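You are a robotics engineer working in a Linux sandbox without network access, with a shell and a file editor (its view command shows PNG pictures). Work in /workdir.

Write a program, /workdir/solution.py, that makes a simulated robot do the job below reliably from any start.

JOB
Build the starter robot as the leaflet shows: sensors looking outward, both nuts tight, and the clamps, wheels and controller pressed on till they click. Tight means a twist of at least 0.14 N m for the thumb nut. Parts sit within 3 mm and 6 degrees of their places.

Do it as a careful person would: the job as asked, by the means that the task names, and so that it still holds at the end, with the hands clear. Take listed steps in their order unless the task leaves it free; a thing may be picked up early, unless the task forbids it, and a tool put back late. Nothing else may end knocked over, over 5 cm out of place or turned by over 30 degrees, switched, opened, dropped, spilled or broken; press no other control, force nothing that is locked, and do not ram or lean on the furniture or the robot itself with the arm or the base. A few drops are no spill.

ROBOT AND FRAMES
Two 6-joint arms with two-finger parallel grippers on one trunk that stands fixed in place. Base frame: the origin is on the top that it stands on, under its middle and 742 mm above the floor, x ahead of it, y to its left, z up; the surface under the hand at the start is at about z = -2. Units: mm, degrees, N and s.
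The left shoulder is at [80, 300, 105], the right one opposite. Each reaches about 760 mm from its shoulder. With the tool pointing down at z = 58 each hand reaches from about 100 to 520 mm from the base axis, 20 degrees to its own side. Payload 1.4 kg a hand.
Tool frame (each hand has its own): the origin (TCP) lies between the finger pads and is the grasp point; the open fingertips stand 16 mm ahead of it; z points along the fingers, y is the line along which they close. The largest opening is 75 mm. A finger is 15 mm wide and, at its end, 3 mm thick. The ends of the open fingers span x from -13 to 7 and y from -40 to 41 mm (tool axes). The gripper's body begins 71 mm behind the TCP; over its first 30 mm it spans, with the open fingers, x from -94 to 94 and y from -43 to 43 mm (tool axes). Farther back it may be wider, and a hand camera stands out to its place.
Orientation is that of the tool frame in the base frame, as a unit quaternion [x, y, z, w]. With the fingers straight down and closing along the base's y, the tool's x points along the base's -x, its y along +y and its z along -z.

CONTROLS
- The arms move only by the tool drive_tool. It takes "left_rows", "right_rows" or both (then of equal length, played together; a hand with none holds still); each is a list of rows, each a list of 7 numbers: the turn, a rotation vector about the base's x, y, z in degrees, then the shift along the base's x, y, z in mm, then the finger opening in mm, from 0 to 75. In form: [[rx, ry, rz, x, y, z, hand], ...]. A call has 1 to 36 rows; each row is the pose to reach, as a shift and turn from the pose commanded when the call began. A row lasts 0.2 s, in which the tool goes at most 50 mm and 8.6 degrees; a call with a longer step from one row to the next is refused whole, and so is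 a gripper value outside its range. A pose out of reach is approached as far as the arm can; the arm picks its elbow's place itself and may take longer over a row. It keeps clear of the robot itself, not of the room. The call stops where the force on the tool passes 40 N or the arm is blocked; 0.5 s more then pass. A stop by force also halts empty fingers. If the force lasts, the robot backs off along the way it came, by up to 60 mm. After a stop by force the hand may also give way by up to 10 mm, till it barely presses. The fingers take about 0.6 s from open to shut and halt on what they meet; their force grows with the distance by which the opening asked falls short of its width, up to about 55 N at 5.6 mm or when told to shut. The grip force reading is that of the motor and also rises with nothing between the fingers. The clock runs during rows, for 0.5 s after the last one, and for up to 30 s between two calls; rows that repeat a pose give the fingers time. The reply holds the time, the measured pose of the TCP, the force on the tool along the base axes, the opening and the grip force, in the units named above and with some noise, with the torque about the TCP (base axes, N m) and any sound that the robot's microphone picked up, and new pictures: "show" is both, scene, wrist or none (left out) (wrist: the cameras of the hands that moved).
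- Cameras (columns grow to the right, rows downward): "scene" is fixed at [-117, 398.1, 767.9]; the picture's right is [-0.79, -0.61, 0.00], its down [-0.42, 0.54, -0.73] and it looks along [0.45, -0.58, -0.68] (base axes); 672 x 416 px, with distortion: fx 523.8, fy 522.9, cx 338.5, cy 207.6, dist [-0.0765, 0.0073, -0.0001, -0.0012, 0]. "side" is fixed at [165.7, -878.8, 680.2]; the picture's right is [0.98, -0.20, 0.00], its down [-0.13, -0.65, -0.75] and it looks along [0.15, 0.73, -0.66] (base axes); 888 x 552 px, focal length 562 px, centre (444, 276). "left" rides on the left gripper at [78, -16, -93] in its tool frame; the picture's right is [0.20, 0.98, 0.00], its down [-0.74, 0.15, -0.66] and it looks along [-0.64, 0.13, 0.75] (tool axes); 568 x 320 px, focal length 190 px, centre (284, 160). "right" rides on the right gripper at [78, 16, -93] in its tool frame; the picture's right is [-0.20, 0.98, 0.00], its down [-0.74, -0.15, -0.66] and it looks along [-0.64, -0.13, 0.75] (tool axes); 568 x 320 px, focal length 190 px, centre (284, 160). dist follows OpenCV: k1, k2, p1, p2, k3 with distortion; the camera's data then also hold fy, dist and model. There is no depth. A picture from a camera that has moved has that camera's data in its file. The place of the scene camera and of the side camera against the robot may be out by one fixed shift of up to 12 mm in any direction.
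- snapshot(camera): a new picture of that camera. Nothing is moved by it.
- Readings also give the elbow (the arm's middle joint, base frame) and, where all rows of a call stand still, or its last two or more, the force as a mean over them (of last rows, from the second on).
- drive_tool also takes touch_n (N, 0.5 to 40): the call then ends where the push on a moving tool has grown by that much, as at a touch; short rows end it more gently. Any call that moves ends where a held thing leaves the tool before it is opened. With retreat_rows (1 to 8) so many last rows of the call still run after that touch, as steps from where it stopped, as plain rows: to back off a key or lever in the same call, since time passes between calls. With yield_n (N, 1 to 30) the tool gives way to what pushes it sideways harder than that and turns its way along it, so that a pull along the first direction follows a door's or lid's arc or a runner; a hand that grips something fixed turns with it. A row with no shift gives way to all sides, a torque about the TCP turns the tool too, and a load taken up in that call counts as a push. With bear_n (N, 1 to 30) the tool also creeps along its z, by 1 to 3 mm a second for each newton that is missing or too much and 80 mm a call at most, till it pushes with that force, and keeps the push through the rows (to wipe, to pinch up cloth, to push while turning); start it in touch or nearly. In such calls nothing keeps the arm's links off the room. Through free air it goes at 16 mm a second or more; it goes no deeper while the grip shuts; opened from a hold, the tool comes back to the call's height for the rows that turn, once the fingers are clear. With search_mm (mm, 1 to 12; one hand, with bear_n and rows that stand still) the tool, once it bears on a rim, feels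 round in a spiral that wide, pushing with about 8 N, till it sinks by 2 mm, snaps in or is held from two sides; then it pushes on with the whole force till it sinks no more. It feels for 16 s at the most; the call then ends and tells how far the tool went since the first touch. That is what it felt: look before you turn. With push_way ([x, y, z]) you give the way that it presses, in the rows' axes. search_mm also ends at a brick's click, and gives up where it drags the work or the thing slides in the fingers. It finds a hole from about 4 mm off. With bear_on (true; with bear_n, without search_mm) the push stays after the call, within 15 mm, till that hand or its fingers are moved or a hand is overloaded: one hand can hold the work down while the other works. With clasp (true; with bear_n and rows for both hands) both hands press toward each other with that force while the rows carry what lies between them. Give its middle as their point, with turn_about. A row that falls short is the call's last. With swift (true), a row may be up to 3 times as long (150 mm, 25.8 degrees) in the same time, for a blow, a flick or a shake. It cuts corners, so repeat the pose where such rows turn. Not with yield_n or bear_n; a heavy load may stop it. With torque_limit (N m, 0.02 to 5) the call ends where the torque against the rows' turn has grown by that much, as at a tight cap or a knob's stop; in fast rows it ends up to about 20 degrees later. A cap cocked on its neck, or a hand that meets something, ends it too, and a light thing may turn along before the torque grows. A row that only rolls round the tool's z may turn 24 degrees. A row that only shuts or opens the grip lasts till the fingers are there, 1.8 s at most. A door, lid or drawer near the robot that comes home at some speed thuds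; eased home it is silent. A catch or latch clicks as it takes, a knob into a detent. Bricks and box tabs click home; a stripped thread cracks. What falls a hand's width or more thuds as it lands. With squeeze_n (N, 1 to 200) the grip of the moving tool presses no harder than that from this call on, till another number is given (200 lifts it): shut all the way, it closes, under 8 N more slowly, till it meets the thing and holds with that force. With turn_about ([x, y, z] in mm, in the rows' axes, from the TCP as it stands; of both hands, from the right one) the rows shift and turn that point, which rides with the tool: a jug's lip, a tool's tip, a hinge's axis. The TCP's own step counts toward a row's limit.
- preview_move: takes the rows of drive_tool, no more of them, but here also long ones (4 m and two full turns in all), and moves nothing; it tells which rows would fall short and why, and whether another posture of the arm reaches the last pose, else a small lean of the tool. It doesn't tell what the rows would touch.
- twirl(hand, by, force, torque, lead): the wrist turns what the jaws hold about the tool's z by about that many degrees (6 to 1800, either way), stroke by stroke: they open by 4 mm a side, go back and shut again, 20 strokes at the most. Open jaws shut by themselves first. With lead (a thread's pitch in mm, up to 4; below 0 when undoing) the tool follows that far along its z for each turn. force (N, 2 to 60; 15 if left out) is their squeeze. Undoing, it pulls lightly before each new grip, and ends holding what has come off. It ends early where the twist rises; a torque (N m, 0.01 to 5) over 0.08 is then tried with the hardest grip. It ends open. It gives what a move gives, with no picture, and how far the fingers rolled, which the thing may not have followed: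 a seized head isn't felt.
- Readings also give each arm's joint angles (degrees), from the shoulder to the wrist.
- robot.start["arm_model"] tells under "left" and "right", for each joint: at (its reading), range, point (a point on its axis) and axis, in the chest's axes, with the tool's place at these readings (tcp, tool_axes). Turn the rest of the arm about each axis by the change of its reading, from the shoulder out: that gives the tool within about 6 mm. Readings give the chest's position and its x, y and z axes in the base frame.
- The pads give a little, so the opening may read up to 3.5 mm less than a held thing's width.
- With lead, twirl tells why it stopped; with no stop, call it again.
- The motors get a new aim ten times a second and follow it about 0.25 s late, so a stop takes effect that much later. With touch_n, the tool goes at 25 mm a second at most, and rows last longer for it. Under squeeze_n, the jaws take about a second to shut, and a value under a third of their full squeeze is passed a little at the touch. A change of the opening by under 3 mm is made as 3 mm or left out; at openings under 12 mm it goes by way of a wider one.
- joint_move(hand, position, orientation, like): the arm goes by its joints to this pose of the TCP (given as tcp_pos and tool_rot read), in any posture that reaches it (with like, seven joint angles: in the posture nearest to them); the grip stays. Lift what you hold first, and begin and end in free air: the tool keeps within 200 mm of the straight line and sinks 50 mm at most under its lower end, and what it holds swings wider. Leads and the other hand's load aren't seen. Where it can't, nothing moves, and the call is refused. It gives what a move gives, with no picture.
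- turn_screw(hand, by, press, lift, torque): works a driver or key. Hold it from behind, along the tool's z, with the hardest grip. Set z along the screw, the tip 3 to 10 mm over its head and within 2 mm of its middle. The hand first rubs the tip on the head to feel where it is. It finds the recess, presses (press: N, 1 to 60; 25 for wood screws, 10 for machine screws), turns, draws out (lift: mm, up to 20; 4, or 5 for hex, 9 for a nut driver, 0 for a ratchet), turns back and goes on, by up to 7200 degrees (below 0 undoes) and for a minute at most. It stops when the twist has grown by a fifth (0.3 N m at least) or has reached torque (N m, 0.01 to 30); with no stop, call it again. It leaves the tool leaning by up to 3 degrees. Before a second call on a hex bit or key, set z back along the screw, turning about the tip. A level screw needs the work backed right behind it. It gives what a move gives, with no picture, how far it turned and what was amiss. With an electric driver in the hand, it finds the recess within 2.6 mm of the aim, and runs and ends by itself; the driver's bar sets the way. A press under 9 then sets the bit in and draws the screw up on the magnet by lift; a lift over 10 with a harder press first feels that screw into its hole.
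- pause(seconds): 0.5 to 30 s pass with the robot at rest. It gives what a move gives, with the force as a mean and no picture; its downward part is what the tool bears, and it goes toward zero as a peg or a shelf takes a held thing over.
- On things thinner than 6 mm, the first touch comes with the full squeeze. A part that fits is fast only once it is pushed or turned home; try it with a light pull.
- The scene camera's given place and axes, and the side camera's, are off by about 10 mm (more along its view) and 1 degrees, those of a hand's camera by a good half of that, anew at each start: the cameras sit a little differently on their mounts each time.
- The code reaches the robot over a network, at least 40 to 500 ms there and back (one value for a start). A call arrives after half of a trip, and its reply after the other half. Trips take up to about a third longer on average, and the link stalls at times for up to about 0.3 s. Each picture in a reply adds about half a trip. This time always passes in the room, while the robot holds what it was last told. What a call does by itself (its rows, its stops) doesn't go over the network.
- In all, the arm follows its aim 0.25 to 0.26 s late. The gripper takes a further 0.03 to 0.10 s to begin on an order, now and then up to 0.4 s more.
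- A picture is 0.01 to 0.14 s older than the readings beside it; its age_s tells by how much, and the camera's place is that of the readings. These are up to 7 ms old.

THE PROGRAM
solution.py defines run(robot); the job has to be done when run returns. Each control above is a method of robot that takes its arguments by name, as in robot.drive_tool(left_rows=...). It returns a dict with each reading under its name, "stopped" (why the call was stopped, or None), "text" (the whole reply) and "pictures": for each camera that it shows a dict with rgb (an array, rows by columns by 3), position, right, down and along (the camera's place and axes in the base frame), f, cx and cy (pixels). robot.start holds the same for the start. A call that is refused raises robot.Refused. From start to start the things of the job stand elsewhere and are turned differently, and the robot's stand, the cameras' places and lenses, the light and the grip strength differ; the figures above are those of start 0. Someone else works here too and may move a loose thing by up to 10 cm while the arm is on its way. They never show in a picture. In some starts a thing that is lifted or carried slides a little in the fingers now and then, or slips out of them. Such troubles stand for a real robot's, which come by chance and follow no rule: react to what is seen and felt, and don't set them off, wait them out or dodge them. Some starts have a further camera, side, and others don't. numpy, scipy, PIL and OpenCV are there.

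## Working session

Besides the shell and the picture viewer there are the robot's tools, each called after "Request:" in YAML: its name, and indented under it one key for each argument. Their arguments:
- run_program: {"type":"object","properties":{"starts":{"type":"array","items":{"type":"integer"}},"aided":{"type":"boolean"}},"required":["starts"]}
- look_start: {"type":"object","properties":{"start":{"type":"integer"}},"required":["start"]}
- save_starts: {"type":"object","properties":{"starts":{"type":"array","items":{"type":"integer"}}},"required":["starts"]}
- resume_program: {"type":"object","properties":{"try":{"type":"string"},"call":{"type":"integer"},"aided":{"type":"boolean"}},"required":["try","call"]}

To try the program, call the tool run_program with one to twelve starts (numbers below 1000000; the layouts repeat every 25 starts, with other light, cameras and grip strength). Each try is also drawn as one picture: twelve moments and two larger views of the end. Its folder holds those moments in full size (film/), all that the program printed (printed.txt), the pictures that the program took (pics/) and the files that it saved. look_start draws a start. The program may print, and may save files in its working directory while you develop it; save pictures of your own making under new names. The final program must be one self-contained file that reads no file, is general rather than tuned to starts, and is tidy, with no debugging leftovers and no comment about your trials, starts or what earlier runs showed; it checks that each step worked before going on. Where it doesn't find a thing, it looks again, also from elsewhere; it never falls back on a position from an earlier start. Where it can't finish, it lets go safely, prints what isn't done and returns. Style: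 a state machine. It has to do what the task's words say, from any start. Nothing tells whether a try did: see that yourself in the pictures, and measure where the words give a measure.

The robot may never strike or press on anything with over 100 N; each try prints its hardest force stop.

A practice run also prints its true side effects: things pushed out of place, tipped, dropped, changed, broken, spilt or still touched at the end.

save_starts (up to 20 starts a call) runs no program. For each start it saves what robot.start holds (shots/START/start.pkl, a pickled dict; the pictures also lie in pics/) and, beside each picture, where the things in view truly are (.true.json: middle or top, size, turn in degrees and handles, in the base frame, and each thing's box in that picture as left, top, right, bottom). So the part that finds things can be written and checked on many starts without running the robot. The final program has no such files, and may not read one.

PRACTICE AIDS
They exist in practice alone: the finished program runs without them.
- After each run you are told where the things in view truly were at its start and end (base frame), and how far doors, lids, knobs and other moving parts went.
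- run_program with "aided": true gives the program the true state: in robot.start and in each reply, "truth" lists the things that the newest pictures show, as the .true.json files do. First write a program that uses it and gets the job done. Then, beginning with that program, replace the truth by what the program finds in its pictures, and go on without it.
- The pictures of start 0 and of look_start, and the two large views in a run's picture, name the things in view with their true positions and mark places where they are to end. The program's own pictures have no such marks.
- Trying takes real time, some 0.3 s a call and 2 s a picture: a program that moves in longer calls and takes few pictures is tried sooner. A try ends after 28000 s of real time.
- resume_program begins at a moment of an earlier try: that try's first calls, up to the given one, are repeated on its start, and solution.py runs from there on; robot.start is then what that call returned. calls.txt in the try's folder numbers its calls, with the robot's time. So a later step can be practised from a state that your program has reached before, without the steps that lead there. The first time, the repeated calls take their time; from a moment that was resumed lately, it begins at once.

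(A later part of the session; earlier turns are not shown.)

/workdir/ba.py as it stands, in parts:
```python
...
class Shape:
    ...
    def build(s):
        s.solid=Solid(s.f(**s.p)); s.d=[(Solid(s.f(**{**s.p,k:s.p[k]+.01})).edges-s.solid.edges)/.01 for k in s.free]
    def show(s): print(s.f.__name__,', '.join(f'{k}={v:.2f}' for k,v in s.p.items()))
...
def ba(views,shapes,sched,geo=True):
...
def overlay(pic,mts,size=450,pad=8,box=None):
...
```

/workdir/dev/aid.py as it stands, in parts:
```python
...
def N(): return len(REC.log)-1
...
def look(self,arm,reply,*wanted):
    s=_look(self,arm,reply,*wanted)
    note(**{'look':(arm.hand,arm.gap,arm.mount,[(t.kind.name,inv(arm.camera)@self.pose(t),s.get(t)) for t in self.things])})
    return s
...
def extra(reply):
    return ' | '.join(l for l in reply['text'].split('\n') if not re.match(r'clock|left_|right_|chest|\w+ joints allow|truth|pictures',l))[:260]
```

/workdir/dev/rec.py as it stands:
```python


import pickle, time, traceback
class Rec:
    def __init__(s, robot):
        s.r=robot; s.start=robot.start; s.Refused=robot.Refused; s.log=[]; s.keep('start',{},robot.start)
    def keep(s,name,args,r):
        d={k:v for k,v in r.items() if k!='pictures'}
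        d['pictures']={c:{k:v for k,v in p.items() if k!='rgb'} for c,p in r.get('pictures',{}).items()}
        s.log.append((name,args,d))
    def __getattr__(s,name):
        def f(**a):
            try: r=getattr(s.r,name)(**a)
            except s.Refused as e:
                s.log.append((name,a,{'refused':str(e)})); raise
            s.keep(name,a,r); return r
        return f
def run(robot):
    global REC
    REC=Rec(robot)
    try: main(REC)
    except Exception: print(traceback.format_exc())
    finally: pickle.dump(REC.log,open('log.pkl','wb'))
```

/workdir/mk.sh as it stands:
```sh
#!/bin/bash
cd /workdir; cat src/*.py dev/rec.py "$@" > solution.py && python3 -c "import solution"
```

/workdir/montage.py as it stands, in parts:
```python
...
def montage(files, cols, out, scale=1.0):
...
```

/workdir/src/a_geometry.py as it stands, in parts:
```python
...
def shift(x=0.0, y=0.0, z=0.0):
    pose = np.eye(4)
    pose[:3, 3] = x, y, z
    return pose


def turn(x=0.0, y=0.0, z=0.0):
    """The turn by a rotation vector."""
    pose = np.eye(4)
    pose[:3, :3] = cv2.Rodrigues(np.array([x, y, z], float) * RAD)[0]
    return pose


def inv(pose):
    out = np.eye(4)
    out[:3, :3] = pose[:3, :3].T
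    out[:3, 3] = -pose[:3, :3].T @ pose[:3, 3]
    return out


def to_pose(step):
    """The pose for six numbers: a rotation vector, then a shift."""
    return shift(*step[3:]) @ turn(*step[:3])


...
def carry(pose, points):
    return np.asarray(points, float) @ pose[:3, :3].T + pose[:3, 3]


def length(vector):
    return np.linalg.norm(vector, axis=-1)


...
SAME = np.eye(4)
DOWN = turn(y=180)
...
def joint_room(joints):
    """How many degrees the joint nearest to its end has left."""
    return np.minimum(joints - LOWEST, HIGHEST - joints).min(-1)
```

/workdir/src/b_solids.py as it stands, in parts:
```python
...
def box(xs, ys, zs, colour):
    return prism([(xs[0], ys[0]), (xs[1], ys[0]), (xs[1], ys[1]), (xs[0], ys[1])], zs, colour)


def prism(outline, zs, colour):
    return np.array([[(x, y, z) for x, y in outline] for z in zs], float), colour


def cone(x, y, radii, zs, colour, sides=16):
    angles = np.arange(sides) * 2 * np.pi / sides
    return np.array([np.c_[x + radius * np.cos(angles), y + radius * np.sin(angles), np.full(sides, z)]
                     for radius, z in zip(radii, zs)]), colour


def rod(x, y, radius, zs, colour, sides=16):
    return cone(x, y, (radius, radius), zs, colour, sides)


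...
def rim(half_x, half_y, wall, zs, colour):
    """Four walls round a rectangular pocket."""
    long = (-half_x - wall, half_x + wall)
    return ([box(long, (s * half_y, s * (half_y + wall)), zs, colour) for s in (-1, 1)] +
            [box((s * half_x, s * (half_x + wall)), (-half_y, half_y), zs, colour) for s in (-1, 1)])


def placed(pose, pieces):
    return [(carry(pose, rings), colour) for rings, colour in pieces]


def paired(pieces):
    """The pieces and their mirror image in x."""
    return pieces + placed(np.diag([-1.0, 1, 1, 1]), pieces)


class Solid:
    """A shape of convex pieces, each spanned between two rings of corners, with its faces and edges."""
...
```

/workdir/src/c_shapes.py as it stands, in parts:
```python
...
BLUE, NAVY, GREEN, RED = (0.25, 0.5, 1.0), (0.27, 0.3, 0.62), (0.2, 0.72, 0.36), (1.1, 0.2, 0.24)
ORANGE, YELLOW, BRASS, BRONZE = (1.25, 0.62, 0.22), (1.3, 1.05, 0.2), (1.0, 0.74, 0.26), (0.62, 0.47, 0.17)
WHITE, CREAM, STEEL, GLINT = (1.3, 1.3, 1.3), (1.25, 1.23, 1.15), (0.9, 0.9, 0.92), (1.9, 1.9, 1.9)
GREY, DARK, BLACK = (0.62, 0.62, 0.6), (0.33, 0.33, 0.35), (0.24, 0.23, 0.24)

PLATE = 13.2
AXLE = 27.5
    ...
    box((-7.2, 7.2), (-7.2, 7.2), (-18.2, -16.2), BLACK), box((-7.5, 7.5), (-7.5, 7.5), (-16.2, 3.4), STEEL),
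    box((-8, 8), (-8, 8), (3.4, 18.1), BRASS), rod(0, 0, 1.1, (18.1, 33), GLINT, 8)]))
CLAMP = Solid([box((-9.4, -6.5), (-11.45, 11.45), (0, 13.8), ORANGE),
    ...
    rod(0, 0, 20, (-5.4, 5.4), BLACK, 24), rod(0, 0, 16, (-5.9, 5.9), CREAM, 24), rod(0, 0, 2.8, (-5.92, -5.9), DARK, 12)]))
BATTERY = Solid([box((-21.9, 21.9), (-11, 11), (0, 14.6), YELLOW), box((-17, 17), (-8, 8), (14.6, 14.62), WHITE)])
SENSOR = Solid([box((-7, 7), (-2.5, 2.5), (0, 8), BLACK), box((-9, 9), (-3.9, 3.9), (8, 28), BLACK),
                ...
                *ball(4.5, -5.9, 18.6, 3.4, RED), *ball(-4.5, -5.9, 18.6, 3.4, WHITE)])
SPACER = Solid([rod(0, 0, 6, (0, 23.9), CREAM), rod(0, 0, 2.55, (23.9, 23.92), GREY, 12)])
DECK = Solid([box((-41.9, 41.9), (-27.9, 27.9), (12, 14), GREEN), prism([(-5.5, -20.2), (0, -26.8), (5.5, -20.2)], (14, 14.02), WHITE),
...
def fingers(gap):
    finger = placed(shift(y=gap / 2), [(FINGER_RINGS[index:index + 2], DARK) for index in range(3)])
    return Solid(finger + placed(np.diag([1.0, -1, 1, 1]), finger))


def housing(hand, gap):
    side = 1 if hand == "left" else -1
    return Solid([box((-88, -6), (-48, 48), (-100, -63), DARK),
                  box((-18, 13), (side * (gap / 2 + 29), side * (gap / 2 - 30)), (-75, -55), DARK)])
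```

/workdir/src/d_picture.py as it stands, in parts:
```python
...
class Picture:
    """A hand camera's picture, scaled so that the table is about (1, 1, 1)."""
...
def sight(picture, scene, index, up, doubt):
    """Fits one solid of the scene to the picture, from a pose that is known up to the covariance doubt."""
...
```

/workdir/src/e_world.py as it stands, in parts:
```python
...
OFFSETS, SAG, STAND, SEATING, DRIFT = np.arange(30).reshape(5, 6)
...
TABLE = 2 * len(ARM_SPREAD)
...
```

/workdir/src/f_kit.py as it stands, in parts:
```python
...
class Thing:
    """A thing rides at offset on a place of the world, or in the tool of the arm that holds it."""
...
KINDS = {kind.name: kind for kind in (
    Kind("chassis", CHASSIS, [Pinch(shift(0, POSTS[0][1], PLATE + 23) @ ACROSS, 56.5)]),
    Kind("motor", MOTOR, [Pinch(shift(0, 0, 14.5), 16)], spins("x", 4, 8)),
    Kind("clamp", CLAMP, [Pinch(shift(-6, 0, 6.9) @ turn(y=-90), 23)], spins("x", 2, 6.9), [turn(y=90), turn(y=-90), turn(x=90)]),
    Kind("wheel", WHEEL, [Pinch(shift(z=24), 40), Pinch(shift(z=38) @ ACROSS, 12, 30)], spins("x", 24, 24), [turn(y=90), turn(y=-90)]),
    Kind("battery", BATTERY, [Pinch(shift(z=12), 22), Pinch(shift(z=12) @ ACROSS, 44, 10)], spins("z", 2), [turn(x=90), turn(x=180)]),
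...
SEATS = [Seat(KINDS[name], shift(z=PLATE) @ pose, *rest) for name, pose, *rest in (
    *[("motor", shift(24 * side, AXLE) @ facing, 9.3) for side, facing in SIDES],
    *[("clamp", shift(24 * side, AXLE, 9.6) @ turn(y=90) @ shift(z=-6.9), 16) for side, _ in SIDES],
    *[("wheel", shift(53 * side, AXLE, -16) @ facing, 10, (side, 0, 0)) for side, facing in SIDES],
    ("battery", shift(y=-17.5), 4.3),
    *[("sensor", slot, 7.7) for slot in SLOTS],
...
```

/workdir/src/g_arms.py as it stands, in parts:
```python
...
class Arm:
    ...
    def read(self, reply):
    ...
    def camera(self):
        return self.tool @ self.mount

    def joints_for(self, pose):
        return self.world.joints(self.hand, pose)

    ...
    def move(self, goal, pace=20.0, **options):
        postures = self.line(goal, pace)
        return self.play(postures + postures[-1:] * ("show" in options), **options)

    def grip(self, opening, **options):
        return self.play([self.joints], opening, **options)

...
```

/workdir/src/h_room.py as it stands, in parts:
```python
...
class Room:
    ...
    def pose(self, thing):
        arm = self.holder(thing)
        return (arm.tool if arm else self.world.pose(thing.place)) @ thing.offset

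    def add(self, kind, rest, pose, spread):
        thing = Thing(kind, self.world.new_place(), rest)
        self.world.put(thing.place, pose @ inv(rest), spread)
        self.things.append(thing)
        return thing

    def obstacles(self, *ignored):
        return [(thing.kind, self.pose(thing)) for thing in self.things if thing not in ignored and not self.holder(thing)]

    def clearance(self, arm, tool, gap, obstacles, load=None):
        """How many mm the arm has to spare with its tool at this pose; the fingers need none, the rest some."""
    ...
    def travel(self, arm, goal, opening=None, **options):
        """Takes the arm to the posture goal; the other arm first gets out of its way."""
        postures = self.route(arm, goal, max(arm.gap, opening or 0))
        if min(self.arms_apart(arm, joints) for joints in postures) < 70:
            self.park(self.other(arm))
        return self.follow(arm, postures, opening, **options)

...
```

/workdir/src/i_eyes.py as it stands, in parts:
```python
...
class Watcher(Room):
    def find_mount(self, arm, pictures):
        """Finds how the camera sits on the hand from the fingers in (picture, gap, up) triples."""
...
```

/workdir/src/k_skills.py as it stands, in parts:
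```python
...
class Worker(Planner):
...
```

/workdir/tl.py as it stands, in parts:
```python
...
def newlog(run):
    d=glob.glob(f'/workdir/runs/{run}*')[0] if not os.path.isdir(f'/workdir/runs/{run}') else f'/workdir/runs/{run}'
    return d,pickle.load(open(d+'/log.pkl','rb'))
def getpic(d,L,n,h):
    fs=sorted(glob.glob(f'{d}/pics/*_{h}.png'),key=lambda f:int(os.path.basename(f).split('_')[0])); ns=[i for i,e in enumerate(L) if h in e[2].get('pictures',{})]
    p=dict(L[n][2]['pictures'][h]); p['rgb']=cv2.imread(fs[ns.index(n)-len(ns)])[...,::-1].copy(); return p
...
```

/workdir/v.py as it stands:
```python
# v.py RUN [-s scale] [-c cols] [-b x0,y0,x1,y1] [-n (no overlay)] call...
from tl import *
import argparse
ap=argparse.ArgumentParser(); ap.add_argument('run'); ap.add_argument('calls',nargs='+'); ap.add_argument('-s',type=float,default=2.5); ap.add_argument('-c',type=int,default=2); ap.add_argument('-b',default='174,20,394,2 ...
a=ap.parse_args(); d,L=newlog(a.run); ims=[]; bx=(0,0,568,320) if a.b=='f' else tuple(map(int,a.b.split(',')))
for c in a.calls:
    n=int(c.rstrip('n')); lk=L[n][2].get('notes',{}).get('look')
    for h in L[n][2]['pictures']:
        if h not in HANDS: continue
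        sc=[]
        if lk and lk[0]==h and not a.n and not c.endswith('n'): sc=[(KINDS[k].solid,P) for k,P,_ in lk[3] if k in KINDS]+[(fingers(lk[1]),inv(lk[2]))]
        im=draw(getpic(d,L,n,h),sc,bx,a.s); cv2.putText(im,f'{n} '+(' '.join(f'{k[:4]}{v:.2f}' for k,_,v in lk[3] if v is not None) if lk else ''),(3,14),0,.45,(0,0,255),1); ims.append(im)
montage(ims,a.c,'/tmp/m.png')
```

View /tmp/m.png

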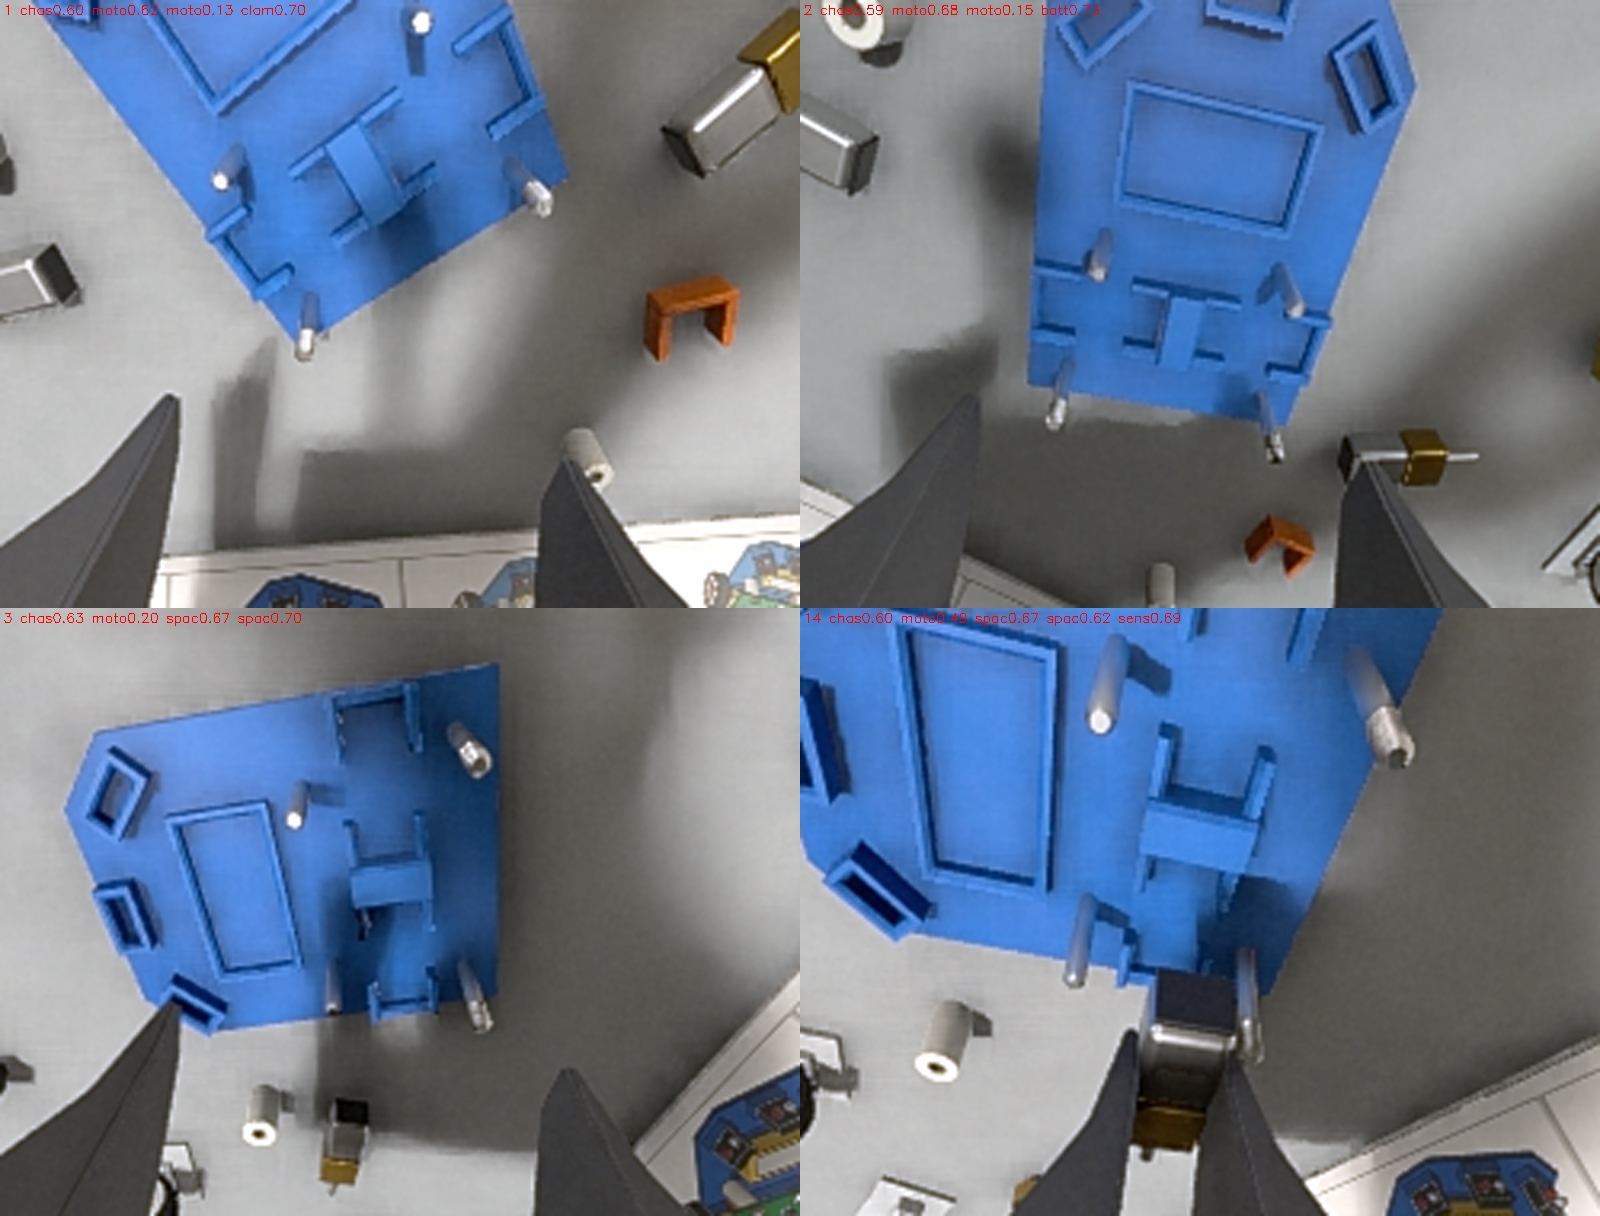

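```bash
cd /workdir && cat ba.py
```

```text
from tl import *
import inspect
def white(im):
    v=im[::2,::2].reshape(-1,3).astype(float); v=v[(v.max(1)-v.min(1)<.3*v.max(1))&(v.max(1)>45)]; v=v[v.sum(1)>np.percentile(v.sum(1),40)]; return np.median(v,0)
class Shape:
    def __init__(s,f,fixed=(),sig=3):
        s.f=f; s.p={k:float(v.default) for k,v in inspect.signature(f).parameters.items()}; s.free=[k for k in s.p if k not in fixed and fixed!='all']; s.p0=dict(s.p); s.sig=sig; s.build()
    def build(s):
        s.solid=Solid(s.f(**s.p)); s.d=[(Solid(s.f(**{**s.p,k:s.p[k]+.01})).edges-s.solid.edges)/.01 for k in s.free]
    def show(s): print(s.f.__name__,', '.join(f'{k}={v:.2f}' for k,v in s.p.items()))
def rows(m,T,blur,sh):
    moves,slopes=m.moved(T); misses=m.offsets-moves[:,None]
    w=m.strengths*np.exp(-.5*(misses/blur)**2); w*=(m.trust/(w.sum(1)+.15)/(.7+blur**2))[:,None]
    W=w.sum(1)+1e-12; r=(w*misses).sum(1)/W
    Js=np.array([((d[m.edges,0]*(1-m.shares[:,None])+d[m.edges,1]*m.shares[:,None])*slopes[:,3:]).sum(1) for d in sh.d]).reshape(len(sh.d),m.count).T
    return r,W,slopes,Js
def adj(L):
    Ri=L[:3,:3].T; t=L[:3,3]; A=np.zeros((6,6)); A[:3,:3]=Ri; A[3:,3:]=Ri
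    A[3:,:3]=-Ri@np.array([[0,-t[2],t[1]],[t[2],0,-t[0]],[-t[1],t[0],0]])*RAD
    return A
def ba(views,shapes,sched,geo=True):
    idx={};n=0
    for s in shapes: idx[s]=np.arange(n,n+len(s.free)); n+=len(s.free)
    for reach,blur in sched:
        HS=np.zeros((n,n));gS=np.zeros(n);keep=[]
        for v in views:
            ms=[]
            for pic,bodies in v['items']:
                scene=[(b[0].solid,v['T']@b[1]) for b in bodies]+v.get('occ',[])
                ms+=[(Match(pic,scene,i,v['up'],reach),b) for i,b in enumerate(bodies) if b[0] in idx]
            ms=[x for x in ms if x[0].count]
            for it in range(4):
                H=np.zeros((6+n,6+n));g=np.zeros(6+n)
                for m,(sh,Lc) in ms:
                    r,W,Jp,Js=rows(m,v['T']@Lc,blur,sh); J=np.c_[Jp@adj(Lc),Js]; ii=np.r_[:6,6+idx[sh]]
                    H[np.ix_(ii,ii)]+=(J.T*W)@J; g[ii]+=J.T@(W*r)
                v['H']=H[:6,:6].copy()
                if 'prior' in v:
                    A=adj(inv(v['T'])); e=to_step(v['prior'][0]@inv(v['T'])); w=v['prior'][1]
                    H[:6,:6]+=(A.T*w)@A; g[:6]+=A.T@(w*e)
                Hi=np.linalg.inv(H[:6,:6]+np.eye(6)*.01)
                if it<3: v['T']=v['T']@to_pose(Hi@g[:6])
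            HS+=H[6:,6:]-H[6:,:6]@Hi@H[:6,6:]; gS+=g[6:]-H[6:,:6]@Hi@g[:6]; keep.append((Hi,H,g))
            v['sup']=[m.support(v['T']@b[1]) for m,b in ms]; v['ms']=ms
        for s in shapes:
            HS[idx[s],idx[s]]+=1/s.sig**2; gS[idx[s]]+=np.array([s.p0[k]-s.p[k] for k in s.free])/s.sig**2
        d=np.linalg.solve(HS,gS)*geo
        for s in shapes:
            for k,x in zip(s.free,d[idx[s]]): s.p[k]+=x
            if geo: s.build()
        for v,(Hi,H,g) in zip(views,keep): v['T']=v['T']@to_pose(Hi@(g[:6]-H[:6,6:]@d))
def overlay(pic,mts,size=450,pad=8,box=None):
    P=[pic.project(carry(T,m.points)) for m,T in mts]; A=np.vstack(P) if box is None else box
    if not len(A): return np.zeros((size,size,3),np.uint8)
    c=(A.min(0)+A.max(0))/2; r=np.ptp(A,axis=0).max()/2+pad; s=size/2/r
    o=cv2.warpAffine(pic.rgb,np.array([[s,0,(r-c[0])*s],[0,s,(r-c[1])*s]]),(size,size),flags=cv2.INTER_CUBIC)
    o=(np.clip(o[...,::-1]/1.4,0,1)**.6*255).astype(np.uint8).copy()
    for (m,T),p in zip(mts,P):
        if not m.count: continue
        sup=(m.strengths*np.exp(-.5*((m.offsets-m.moved(T)[0][:,None])/.8)**2)).max(1)
        for u,w in zip(p,sup): cv2.circle(o,tuple(np.rint((u-c+r)*s*8).astype(int)),7,(0,255,0) if w>.3 else (0,0,255),-1,cv2.LINE_AA,3)
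    return o
MOUNT={'right':to_pose([-29.52,-36.26,96.78,76.88,15.91,-94.31]),'left':to_pose([-34.35,-27.96,74.66,77.02,-15.45,-93.04])}
```

```bash
cd /workdir && cat > t_chas.py <<'E'
from ba import *
def chassis(w=46,yr=59.4,yf=-59.4,c=16,th=3,bx=5.7,by=11.1,bh=10.3,ax=27.5,ty=-17.5,tx=22.5,tw=11.5,tt=2.3,tz=4.3,sy=-52.5,s2x=32,s2y=-42.5,sa=7.25,sb=2.75,st=2.6,sz=8,wi=8.3,wo=11.2,wz=7.5,x1=16.3,x2=31.6,x3=45.5,x4=42.5,ez=5.5,fz=2,p1x=26,p1y=6.5,p1r=2.25,p1z=28,p1t=30,p1q=1.4,p2x=33,p2y=48.5,p2r=2.25,p2s=27,p2R=2.7,p2z=35,p2t=37,p2q=1.6):
    sl=(shift(0,sy),shift(s2x,s2y)@turn(z=45),shift(-s2x,s2y)@turn(z=-45))
    return placed(shift(z=13.2),[prism([(-w,yr),(-w,yf+c),(-w+c,yf),(w-c,yf),(w,yf+c),(w,yr)],(-th,0),BLUE),
      box((-bx,bx),(ax-by,ax+by),(0,bh),BLUE),*placed(shift(y=ty),rim(tx,tw,tt,(0,tz),BLUE)),*[p for s in sl for p in placed(s,rim(sa,sb,st,(0,sz),BLUE))],
      *paired([*[box(xs,(ax+s*wi,ax+s*wo),(0,wz),BLUE) for xs in ((bx,x1),(x2,x3)) for s in (-1,1)],box((x4,x3),(ax-wi,ax+wi),(0,ez),BLUE),box((bx,x4),(ax-wi,ax+wi),(0,fz),BLUE),
        rod(p1x,p1y,p1r,(0,p1z),STEEL,10),cone(p1x,p1y,(p1r,p1q),(p1z,p1t),GLINT,10),rod(p2x,p2y,p2r,(0,p2s),STEEL,10),rod(p2x,p2y,p2R,(p2s,p2z),STEEL,10),cone(p2x,p2y,(p2R,p2q),(p2z,p2t),STEEL,10)])])
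def moved(S,P):
    def f(x=0,y=0,z=0,rx=0,ry=0,rz=0):
        m=carry(P,S.middle); return placed(shift(*(m+(x,y,z)))@turn(rx,ry,rz)@shift(*-m)@P,S.pieces)
    return Shape(f,(),3)
if __name__=='__main__':
  d,L=newlog('015'); C=Shape(chassis,('w','ax','p2s'),1.5); parts={}; views=[]
  for n,e in enumerate(L):
    lk=e[2].get('notes',{}).get('look')
    if not lk: continue
    k,T,s=lk[3][0]
    if not s or s<.45 or length(T[:3,3])>200 or (n>20 and n%2): continue
    B=[(C,SAME)]; occ=[(fingers(lk[1]),inv(lk[2])),(housing(lk[0],lk[1]),inv(lk[2]))]
    for i,(k,P,_) in enumerate(lk[3][1:]):
        R=inv(T)@P
        if any(np.allclose(R,se.pose,atol=1e-3) for se in SEATS):
            if i not in parts: parts[i]=(k,moved(KINDS[k].solid,R)); parts[i][1].p['z']={'motor':2,'sensor':4}.get(k,0); parts[i][1].build()
            B.append((parts[i][1],SAME))
        elif length(P[:3,3])<170 and P[2,3]>50: occ.append((KINDS[k].solid,P))
    views.append(dict(T=T,up=T[:3,2],items=[(Picture(getpic(d,L,n,lk[0])),B)],occ=occ,n=n))
  print(len(views))
  ba(views,[C]+[p[1] for p in parts.values()],[(5,1.5),(4,1),(4,1),(3,.7),(3,.6),(3,.5),(3,.5)]); C.show()
  for k,p in parts.values(): print(k,end=' '); p.show()
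  print(np.array([v['sup'][0] for v in views]))
  montage([overlay(v['items'][0][0],[(m,v['T']) for m,b in v['ms']],640,3) for v in (views[2],views[-1])],2,'/tmp/m.png')
E
time python3 t_chas.py
```

```text
24
chassis w=46.00, yr=59.60, yf=-59.56, c=15.96, th=3.63, bx=5.79, by=11.10, bh=9.28, ax=27.50, ty=-17.45, tx=22.53, tw=11.46, tt=2.40, tz=4.27, sy=-52.69, s2x=32.09, s2y=-42.62, sa=7.09, sb=2.66, st=2.77, sz=7.84, wi=8.32, wo=11.19, wz=6.80, x1=16.38, x2=31.65, x3=45.60, x4=42.49, ez=5.09, fz=0.56, p1x=26.19, p1y=6.39, p1r=2.17, p1z=29.45, p1t=30.50, p1q=1.54, p2x=33.09, p2y=48.66, p2r=2.38, p2s=27.00, p2R=2.55, p2z=34.77, p2t=37.61, p2q=1.47
motor f x=-0.05, y=0.08, z=2.32, rx=-0.12, ry=-6.84, rz=-0.09
motor f x=-0.27, y=0.26, z=1.38, rx=-0.18, ry=-0.56, rz=1.11
battery f x=-0.32, y=0.27, z=1.66, rx=0.91, ry=0.12, rz=-0.54
sensor f x=-0.34, y=-0.44, z=5.56, rx=1.07, ry=-0.81, rz=-2.04
spacer f x=-0.37, y=-0.63, z=0.74, rx=0.70, ry=0.89, rz=0.52
spacer f x=0.04, y=-1.44, z=3.62, rx=1.76, ry=0.07, rz=0.29
[0.61 0.59 0.54 0.54 0.53 0.58 0.57 0.56 0.57 0.54 0.56 0.55 0.61 0.51 0.51 0.53 0.5  0.56 0.56 0.56 0.61 0.62 0.55 0.55]
real	0m8.742s
user	0m14.511s
sys	0m0.097s
```

View /tmp/m.png

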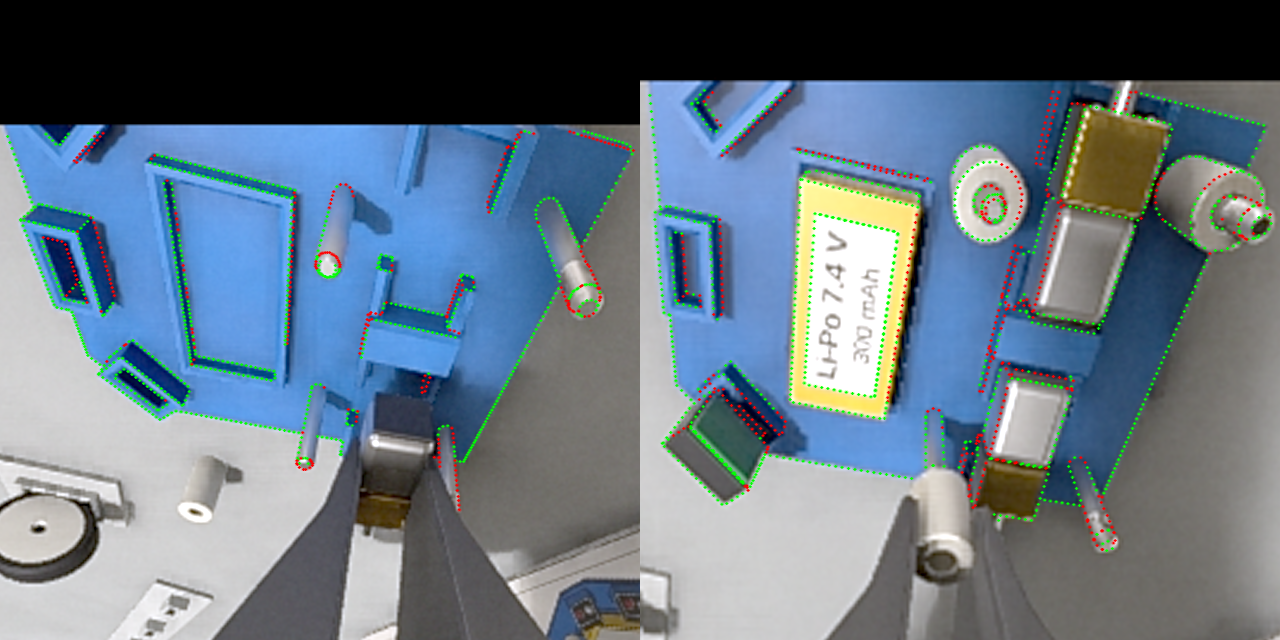

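```bash
cd /workdir && cat > exp/s2.py <<'E'
def main(robot):
    w=Worker(robot)
    k=KINDS['chassis']; w.chassis=w.add(k,SAME,shift(290,136)@turn(z=-69),(1,1,1)); w.world.state[TABLE]=-5
    arm=w.arms[0]; r=arm.grip(75,show='wrist'); w.find_mount(arm,[(Picture(r['pictures']['left']),arm.gap,arm.camera[2,:3])])
    C=w.pose(w.chassis)
    for tgt in ((32,-42),(20,27),(-20,27)):
      for r in (-130,-90,-40,10,60):
        P=shift(*carry(C,(*tgt,72)))@turn(z=r)@shift(x=35)@turn(y=-28)@DOWN
        q=arm.joints_for(P)
        if joint_room(q)<3 or w.clearance(arm,P,75,w.obstacles())<5: continue
        s=w.look(arm,w.travel(arm,q,show='wrist'),w.chassis); print(N(),tgt,r,round(s[w.chassis],2))
E
./mk.sh dev/aid.py exp/s2.py && echo ok
```

```text
ok
```

Request:
resume_program:
  try: "015_start8"
  call: 133

```text
start 8: the program ran to its end; ended at 326 s after 15 calls; force stops 0; side effects: none; picture: runs/016_start8/film.png
truly, at the start (base frame, mm): robot chassis middle [294.0, 136.0, 20.0], turned -70.0 degrees; square motor middle [323.0, 251.0, 3.0], turned 122.0 degrees; square motor middle [327.0, 24.0, 3.0], turned 90.0 degrees; spacer middle [433.0, 205.0, 7.0], turned 178.0 degrees; spacer middle [292.0, 44.0, 7.0], turned -46.0 degrees; spacer middle [112.0, 150.0, 7.0], turned 34.0 degrees; spacer middle [231.0, -297.0, 7.0], turned -31.0 degrees; deck board middle [403.0, 392.0, 12.0], turned -81.0 degrees; yellow battery middle [243.0, 293.0, 3.0], turned 134.0 degrees; wall sensor middle [140.0, -64.0, 9.0], turned -148.0 degrees; wall sensor middle [185.0, 40.0, 9.0], turned -169.0 degrees; wall sensor middle [354.0, -236.0, 9.0], turned 10.0 degrees; motor clamp middle [374.0, 497.0, 2.0], turned -141.0 degrees;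 drive wheel middle [313.0, 367.0, 19.0], turned -89.0 degrees; thumb nut middle [356.0, -43.0, 3.0], turned 20.0 degrees; motor clamp middle [387.0, 238.0, 2.0], turned -178.0 degrees
truly, at the end (base frame, mm): robot chassis middle [290.0, 136.0, 20.0], turned -69.0 degrees; square motor middle [304.0, 176.0, 17.0], turned 145.0 degrees; square motor middle [327.0, 117.0, 18.0], turned -69.0 degrees; spacer middle [305.0, 114.0, 19.0], turned 21.0 degrees; spacer middle [287.0, 163.0, 19.0], turned -25.0 degrees; spacer middle [323.0, 185.0, 19.0], turned -148.0 degrees; spacer middle [231.0, -297.0, 7.0], turned -31.0 degrees; deck board middle [403.0, 392.0, 12.0], turned -81.0 degrees; yellow battery middle [273.0, 130.0, 15.0], turned 110.0 degrees; wall sensor middle [140.0, -64.0, 9.0], turned -148.0 degrees; wall sensor middle [261.0, 89.0, 26.0], turned -24.0 degrees; wall sensor middle [354.0, -236.0, 9.0], turned 10.0 degrees; motor clamp middle [374.0, 497.0, 2.0], turned -141.0 degrees; drive wheel middle [313.0, 367.0, 19.0], turned -89.0 degrees; thumb nut middle [356.0, -43.0, 3.0], turned 20.0 degrees; motor clamp middle [387.0, 238.0, 2.0], turned -178.0 degrees
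2 (32, -42) -130 0.0
3 (32, -42) -90 0.18
4 (32, -42) -40 0.13
5 (32, -42) 10 0.29
6 (32, -42) 60 0.14
7 (20, 27) -130 0.26
8 (20, 27) -90 0.43
9 (20, 27) -40 0.4
10 (20, 27) 10 0.25
11 (20, 27) 60 0.36
12 (-20, 27) -130 0.37
13 (-20, 27) -40 0.29
14 (-20, 27) 10 0.29
15 (-20, 27) 60 0.36
```

```bash
cd /workdir && python3 v.py 016 3n 5n 8n 10n 11n 13n -c 2 -s 2.3 -b 120,0,450,170 && echo done
```

```text
done
```

View /tmp/m.png

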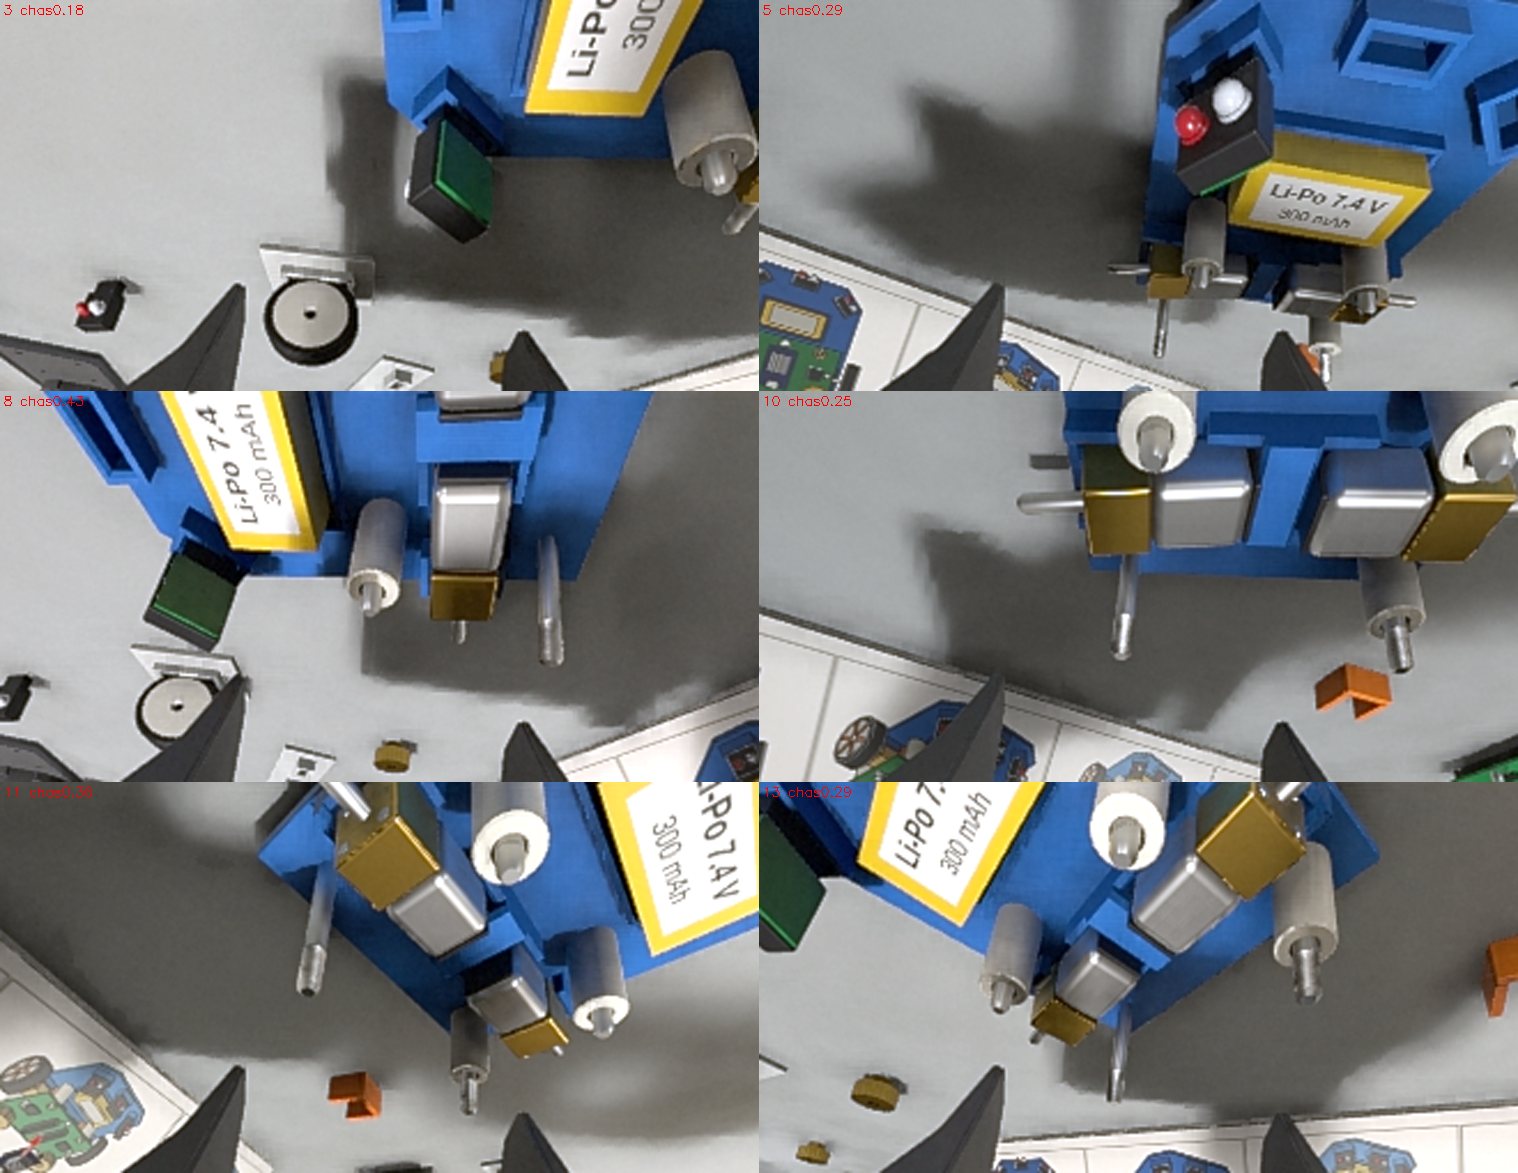

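```bash
cd /workdir && python3 - <<'E'
s=open('t_chas.py').read()
s=s.replace("""  print(len(views))
""","""  ba(views,[C]+[p[1] for p in parts.values()],[(5,1.5),(4,1),(3,.7)])
  d,L=newlog('016'); ALL=Solid(C.solid.pieces+[q for p in parts.values() for q in p[1].solid.pieces])
  parts[99]=('spacer',moved(SPACER,SEATS[10].pose))
  for n,e in enumerate(L):
    lk=e[2].get('notes',{}).get('look')
    if not lk: continue
    T=lk[3][0][1]; pic=Picture(getpic(d,L,n,'left')); occ=[(fingers(lk[1]),inv(lk[2])),(housing(lk[0],lk[1]),inv(lk[2]))]
    s=max((sight(pic,[(ALL,T@to_pose(np.random.randn(6)*k))]+occ,0,T[:3,2],np.diag([2,2,2,3,3,3.])**2) for k in (0,1,2,2,2,2)),key=lambda s:s.support)
    print(n,round(s.support,2),end='; ')
    if s.support>.3: views+=[dict(T=s.pose,up=T[:3,2],items=[(pic,[(C,SAME)]+[(p[1],SAME) for p in parts.values()])],occ=occ,n=n)]
""").replace("(views[2],views[-1])","[v for v in views[24:] if v['n'] in (5,10)]").replace("640,3","760,3")
open('t_chas.py','w').write(s)
E
python3 t_chas.py
```

```text
2 0.21; 3 0.33; 4 0.42; 5 0.47; 6 0.45; 7 0.26; 8 0.56; 9 0.44; 10 0.43; 11 0.49; 12 0.44; 13 0.41; 14 0.45; 15 0.5; chassis w=46.00, yr=59.67, yf=-59.54, c=16.01, th=3.56, bx=5.79, by=11.05, bh=9.44, ax=27.50, ty=-17.32, tx=22.63, tw=11.56, tt=2.23, tz=4.24, sy=-52.66, s2x=32.11, s2y=-42.51, sa=7.16, sb=2.73, st=2.67, sz=7.92, wi=8.47, wo=11.13, wz=6.78, x1=16.48, x2=31.59, x3=45.61, x4=42.41, ez=5.15, fz=0.55, p1x=26.16, p1y=6.44, p1r=2.16, p1z=29.82, p1t=30.00, p1q=1.40, p2x=33.11, p2y=48.66, p2r=2.38, p2s=27.00, p2R=2.49, p2z=34.81, p2t=37.71, p2q=1.52
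motor f x=-0.23, y=0.38, z=2.21, rx=0.23, ry=-6.52, rz=0.15
motor f x=-0.23, y=0.23, z=1.55, rx=-0.40, ry=-0.46, rz=1.01
battery f x=-0.33, y=0.04, z=1.53, rx=2.34, ry=0.08, rz=-1.00
sensor f x=0.06, y=-0.41, z=5.40, rx=0.43, ry=-1.92, rz=-1.53
spacer f x=-0.36, y=0.04, z=0.23, rx=1.44, ry=0.78, rz=3.06
spacer f x=-0.05, y=-0.40, z=1.01, rx=2.72, ry=0.42, rz=-0.94
spacer f x=-0.17, y=-0.00, z=0.24, rx=1.55, ry=-0.81, rz=0.61
[0.59 0.58 0.54 0.54 0.52 0.57 0.56 0.57 0.57 0.54 0.56 0.55 0.6  0.5  0.5  0.53 0.53 0.55 0.55 0.55 0.6  0.61 0.54 0.53 0.54 0.49 0.51 0.45 0.58 0.55 0.44 0.49 0.46 0.44 0.49 0.53]
```

View /tmp/m.png

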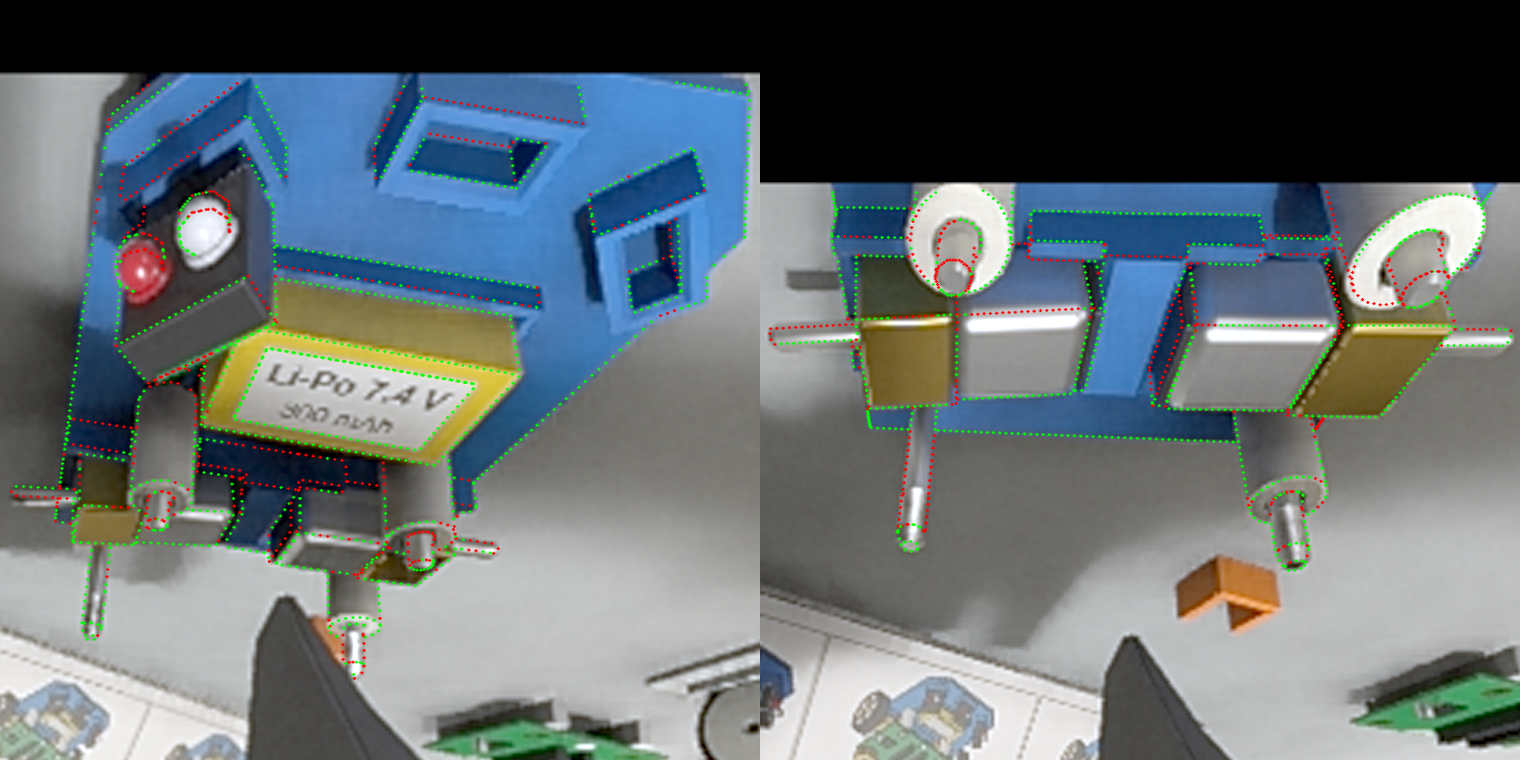

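```bash
cd /workdir && python3 - <<'E'
s=open('src/c_shapes.py').read()
a=s.index('PLATE = 13.2'); b=s.index('MOTOR = ')
s=s[:a]+'''PLATE = 12.2
AXLE = 27.5
POSTS = ((26.1, 6.5), (-26.1, 6.5), (33.05, 48.55), (-33.05, 48.55))
SLOTS = (shift(0, -52.55), shift(32.05, -42.5) @ turn(z=45), shift(-32.05, -42.5) @ turn(z=-45))
ALONG_X = turn(y=90)

CHASSIS = Solid([box((-36, 36), (-46, 52), (0, PLATE - 3.5), BLACK)] + placed(shift(z=PLATE), [
    prism([(-45.9, 59.5), (-45.9, -43.5), (-29.9, -59.5), (29.9, -59.5), (45.9, -43.5), (45.9, 59.5)], (-3.5, 0), BLUE),
    box((-5.75, 5.75), (AXLE - 11.05, AXLE + 11.05), (0, 9.5), BLUE),
    *placed(shift(y=-17.45), rim(22.5, 11.5, 2.3, (0, 4.3), BLUE)),
    *[piece for slot in SLOTS for piece in placed(slot, rim(7.2, 2.75, 2.6, (0, 7.9), BLUE))],
    *paired([*[box(xs, (AXLE + side * 8.4, AXLE + side * 11.15), (0, 6.8), BLUE)
               for xs in ((5.75, 16.4), (31.6, 45.5)) for side in (-1, 1)],
             box((42.4, 45.5), (AXLE - 8.4, AXLE + 8.4), (0, 5.1), BLUE),
             rod(*POSTS[0], 2.2, (0, 29), STEEL, 10), cone(*POSTS[0], (2.2, 1.3), (29, 31), STEEL, 10),
             rod(*POSTS[2], 2.4, (0, 35), STEEL, 10), cone(*POSTS[2], (2.4, 1.5), (35, 37.3), STEEL, 10)])]))
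'''+s[b:]
s=s.replace("(0, 14.6), YELLOW), box((-17, 17), (-8, 8), (14.6, 14.62)","(0, 15), YELLOW), box((-17, 17), (-8, 8), (15, 15.02)")
s=s.replace("rod(0, 0, 1.1, (18.1, 33)","rod(0, 0, 1.4, (18.1, 33)").replace("rod(0, 0, 2.55, (23.9","rod(0, 0, 2.9, (23.9")
open('src/c_shapes.py','w').write(s)
E
cat > exp/s2.py <<'E'
def main(robot):
    w=Worker(robot)
    k=KINDS['chassis']; w.chassis=w.add(k,SAME,shift(290,136)@turn(z=-69),(1,1,1)); w.world.state[TABLE]=-5
    for i in (0,1,6,8,10,11,13): w.things.append(Thing(SEATS[i].kind,w.chassis.place,SEATS[i].pose,SEATS[i]))
    arm=w.arms[0]; r=arm.move(shift(z=30)@arm.tool,opening=75,show='wrist'); w.find_mount(arm,[(Picture(r['pictures']['left']),arm.gap,arm.camera[2,:3])])
    w.world.state[OFFSETS]=[.9,-.4,.45,.24,-.44,-5.6]
    for dx,r in ((60,0),(20,50),(20,-60)):
        C=w.pose(w.chassis); s=w.look(arm,w.travel(arm,arm.joints_for(shift(C[0,3]+dx,C[1,3],110)@turn(z=r-30)@DOWN),0,show='wrist'),w.chassis); print(round(s[w.chassis],2))
    for name,P in (('plate',shift(0,-38,0)),('sensor',SLOTS[1]@shift(z=28)),('batt',shift(0,-17.5,15)),('motor2',shift(-29,AXLE,16)),('motor1',shift(33,AXLE,16))):
        T=lambda h:w.pose(w.chassis)@shift(z=PLATE+h+16)@P@DOWN
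        w.look(arm,w.travel(arm,arm.joints_for(T(35)),show='wrist'),w.chassis)
        s=w.look(arm,arm.move(T(12),show='wrist'),w.chassis); print(name,round(s[w.chassis],2))
        arm.move(T(8),3)
        for k in range(14):
            e=(inv(T(0))@arm.tool)[:3,3]*(1,1,-1); r=arm.move(T(e[2]-(2 if k<7 else 4)),2)
            e=(inv(T(0))@arm.tool)[:3,3]*(1,1,-1); print(f'{e[2]:.1f}/{arm.force[2]:.0f}N',extra(r),end=' ')
        print(e); w.look(arm,arm.move(T(55),6,show='wrist'),w.chassis)
E
./mk.sh dev/aid.py exp/s2.py && echo ok
```

```text
ok
```

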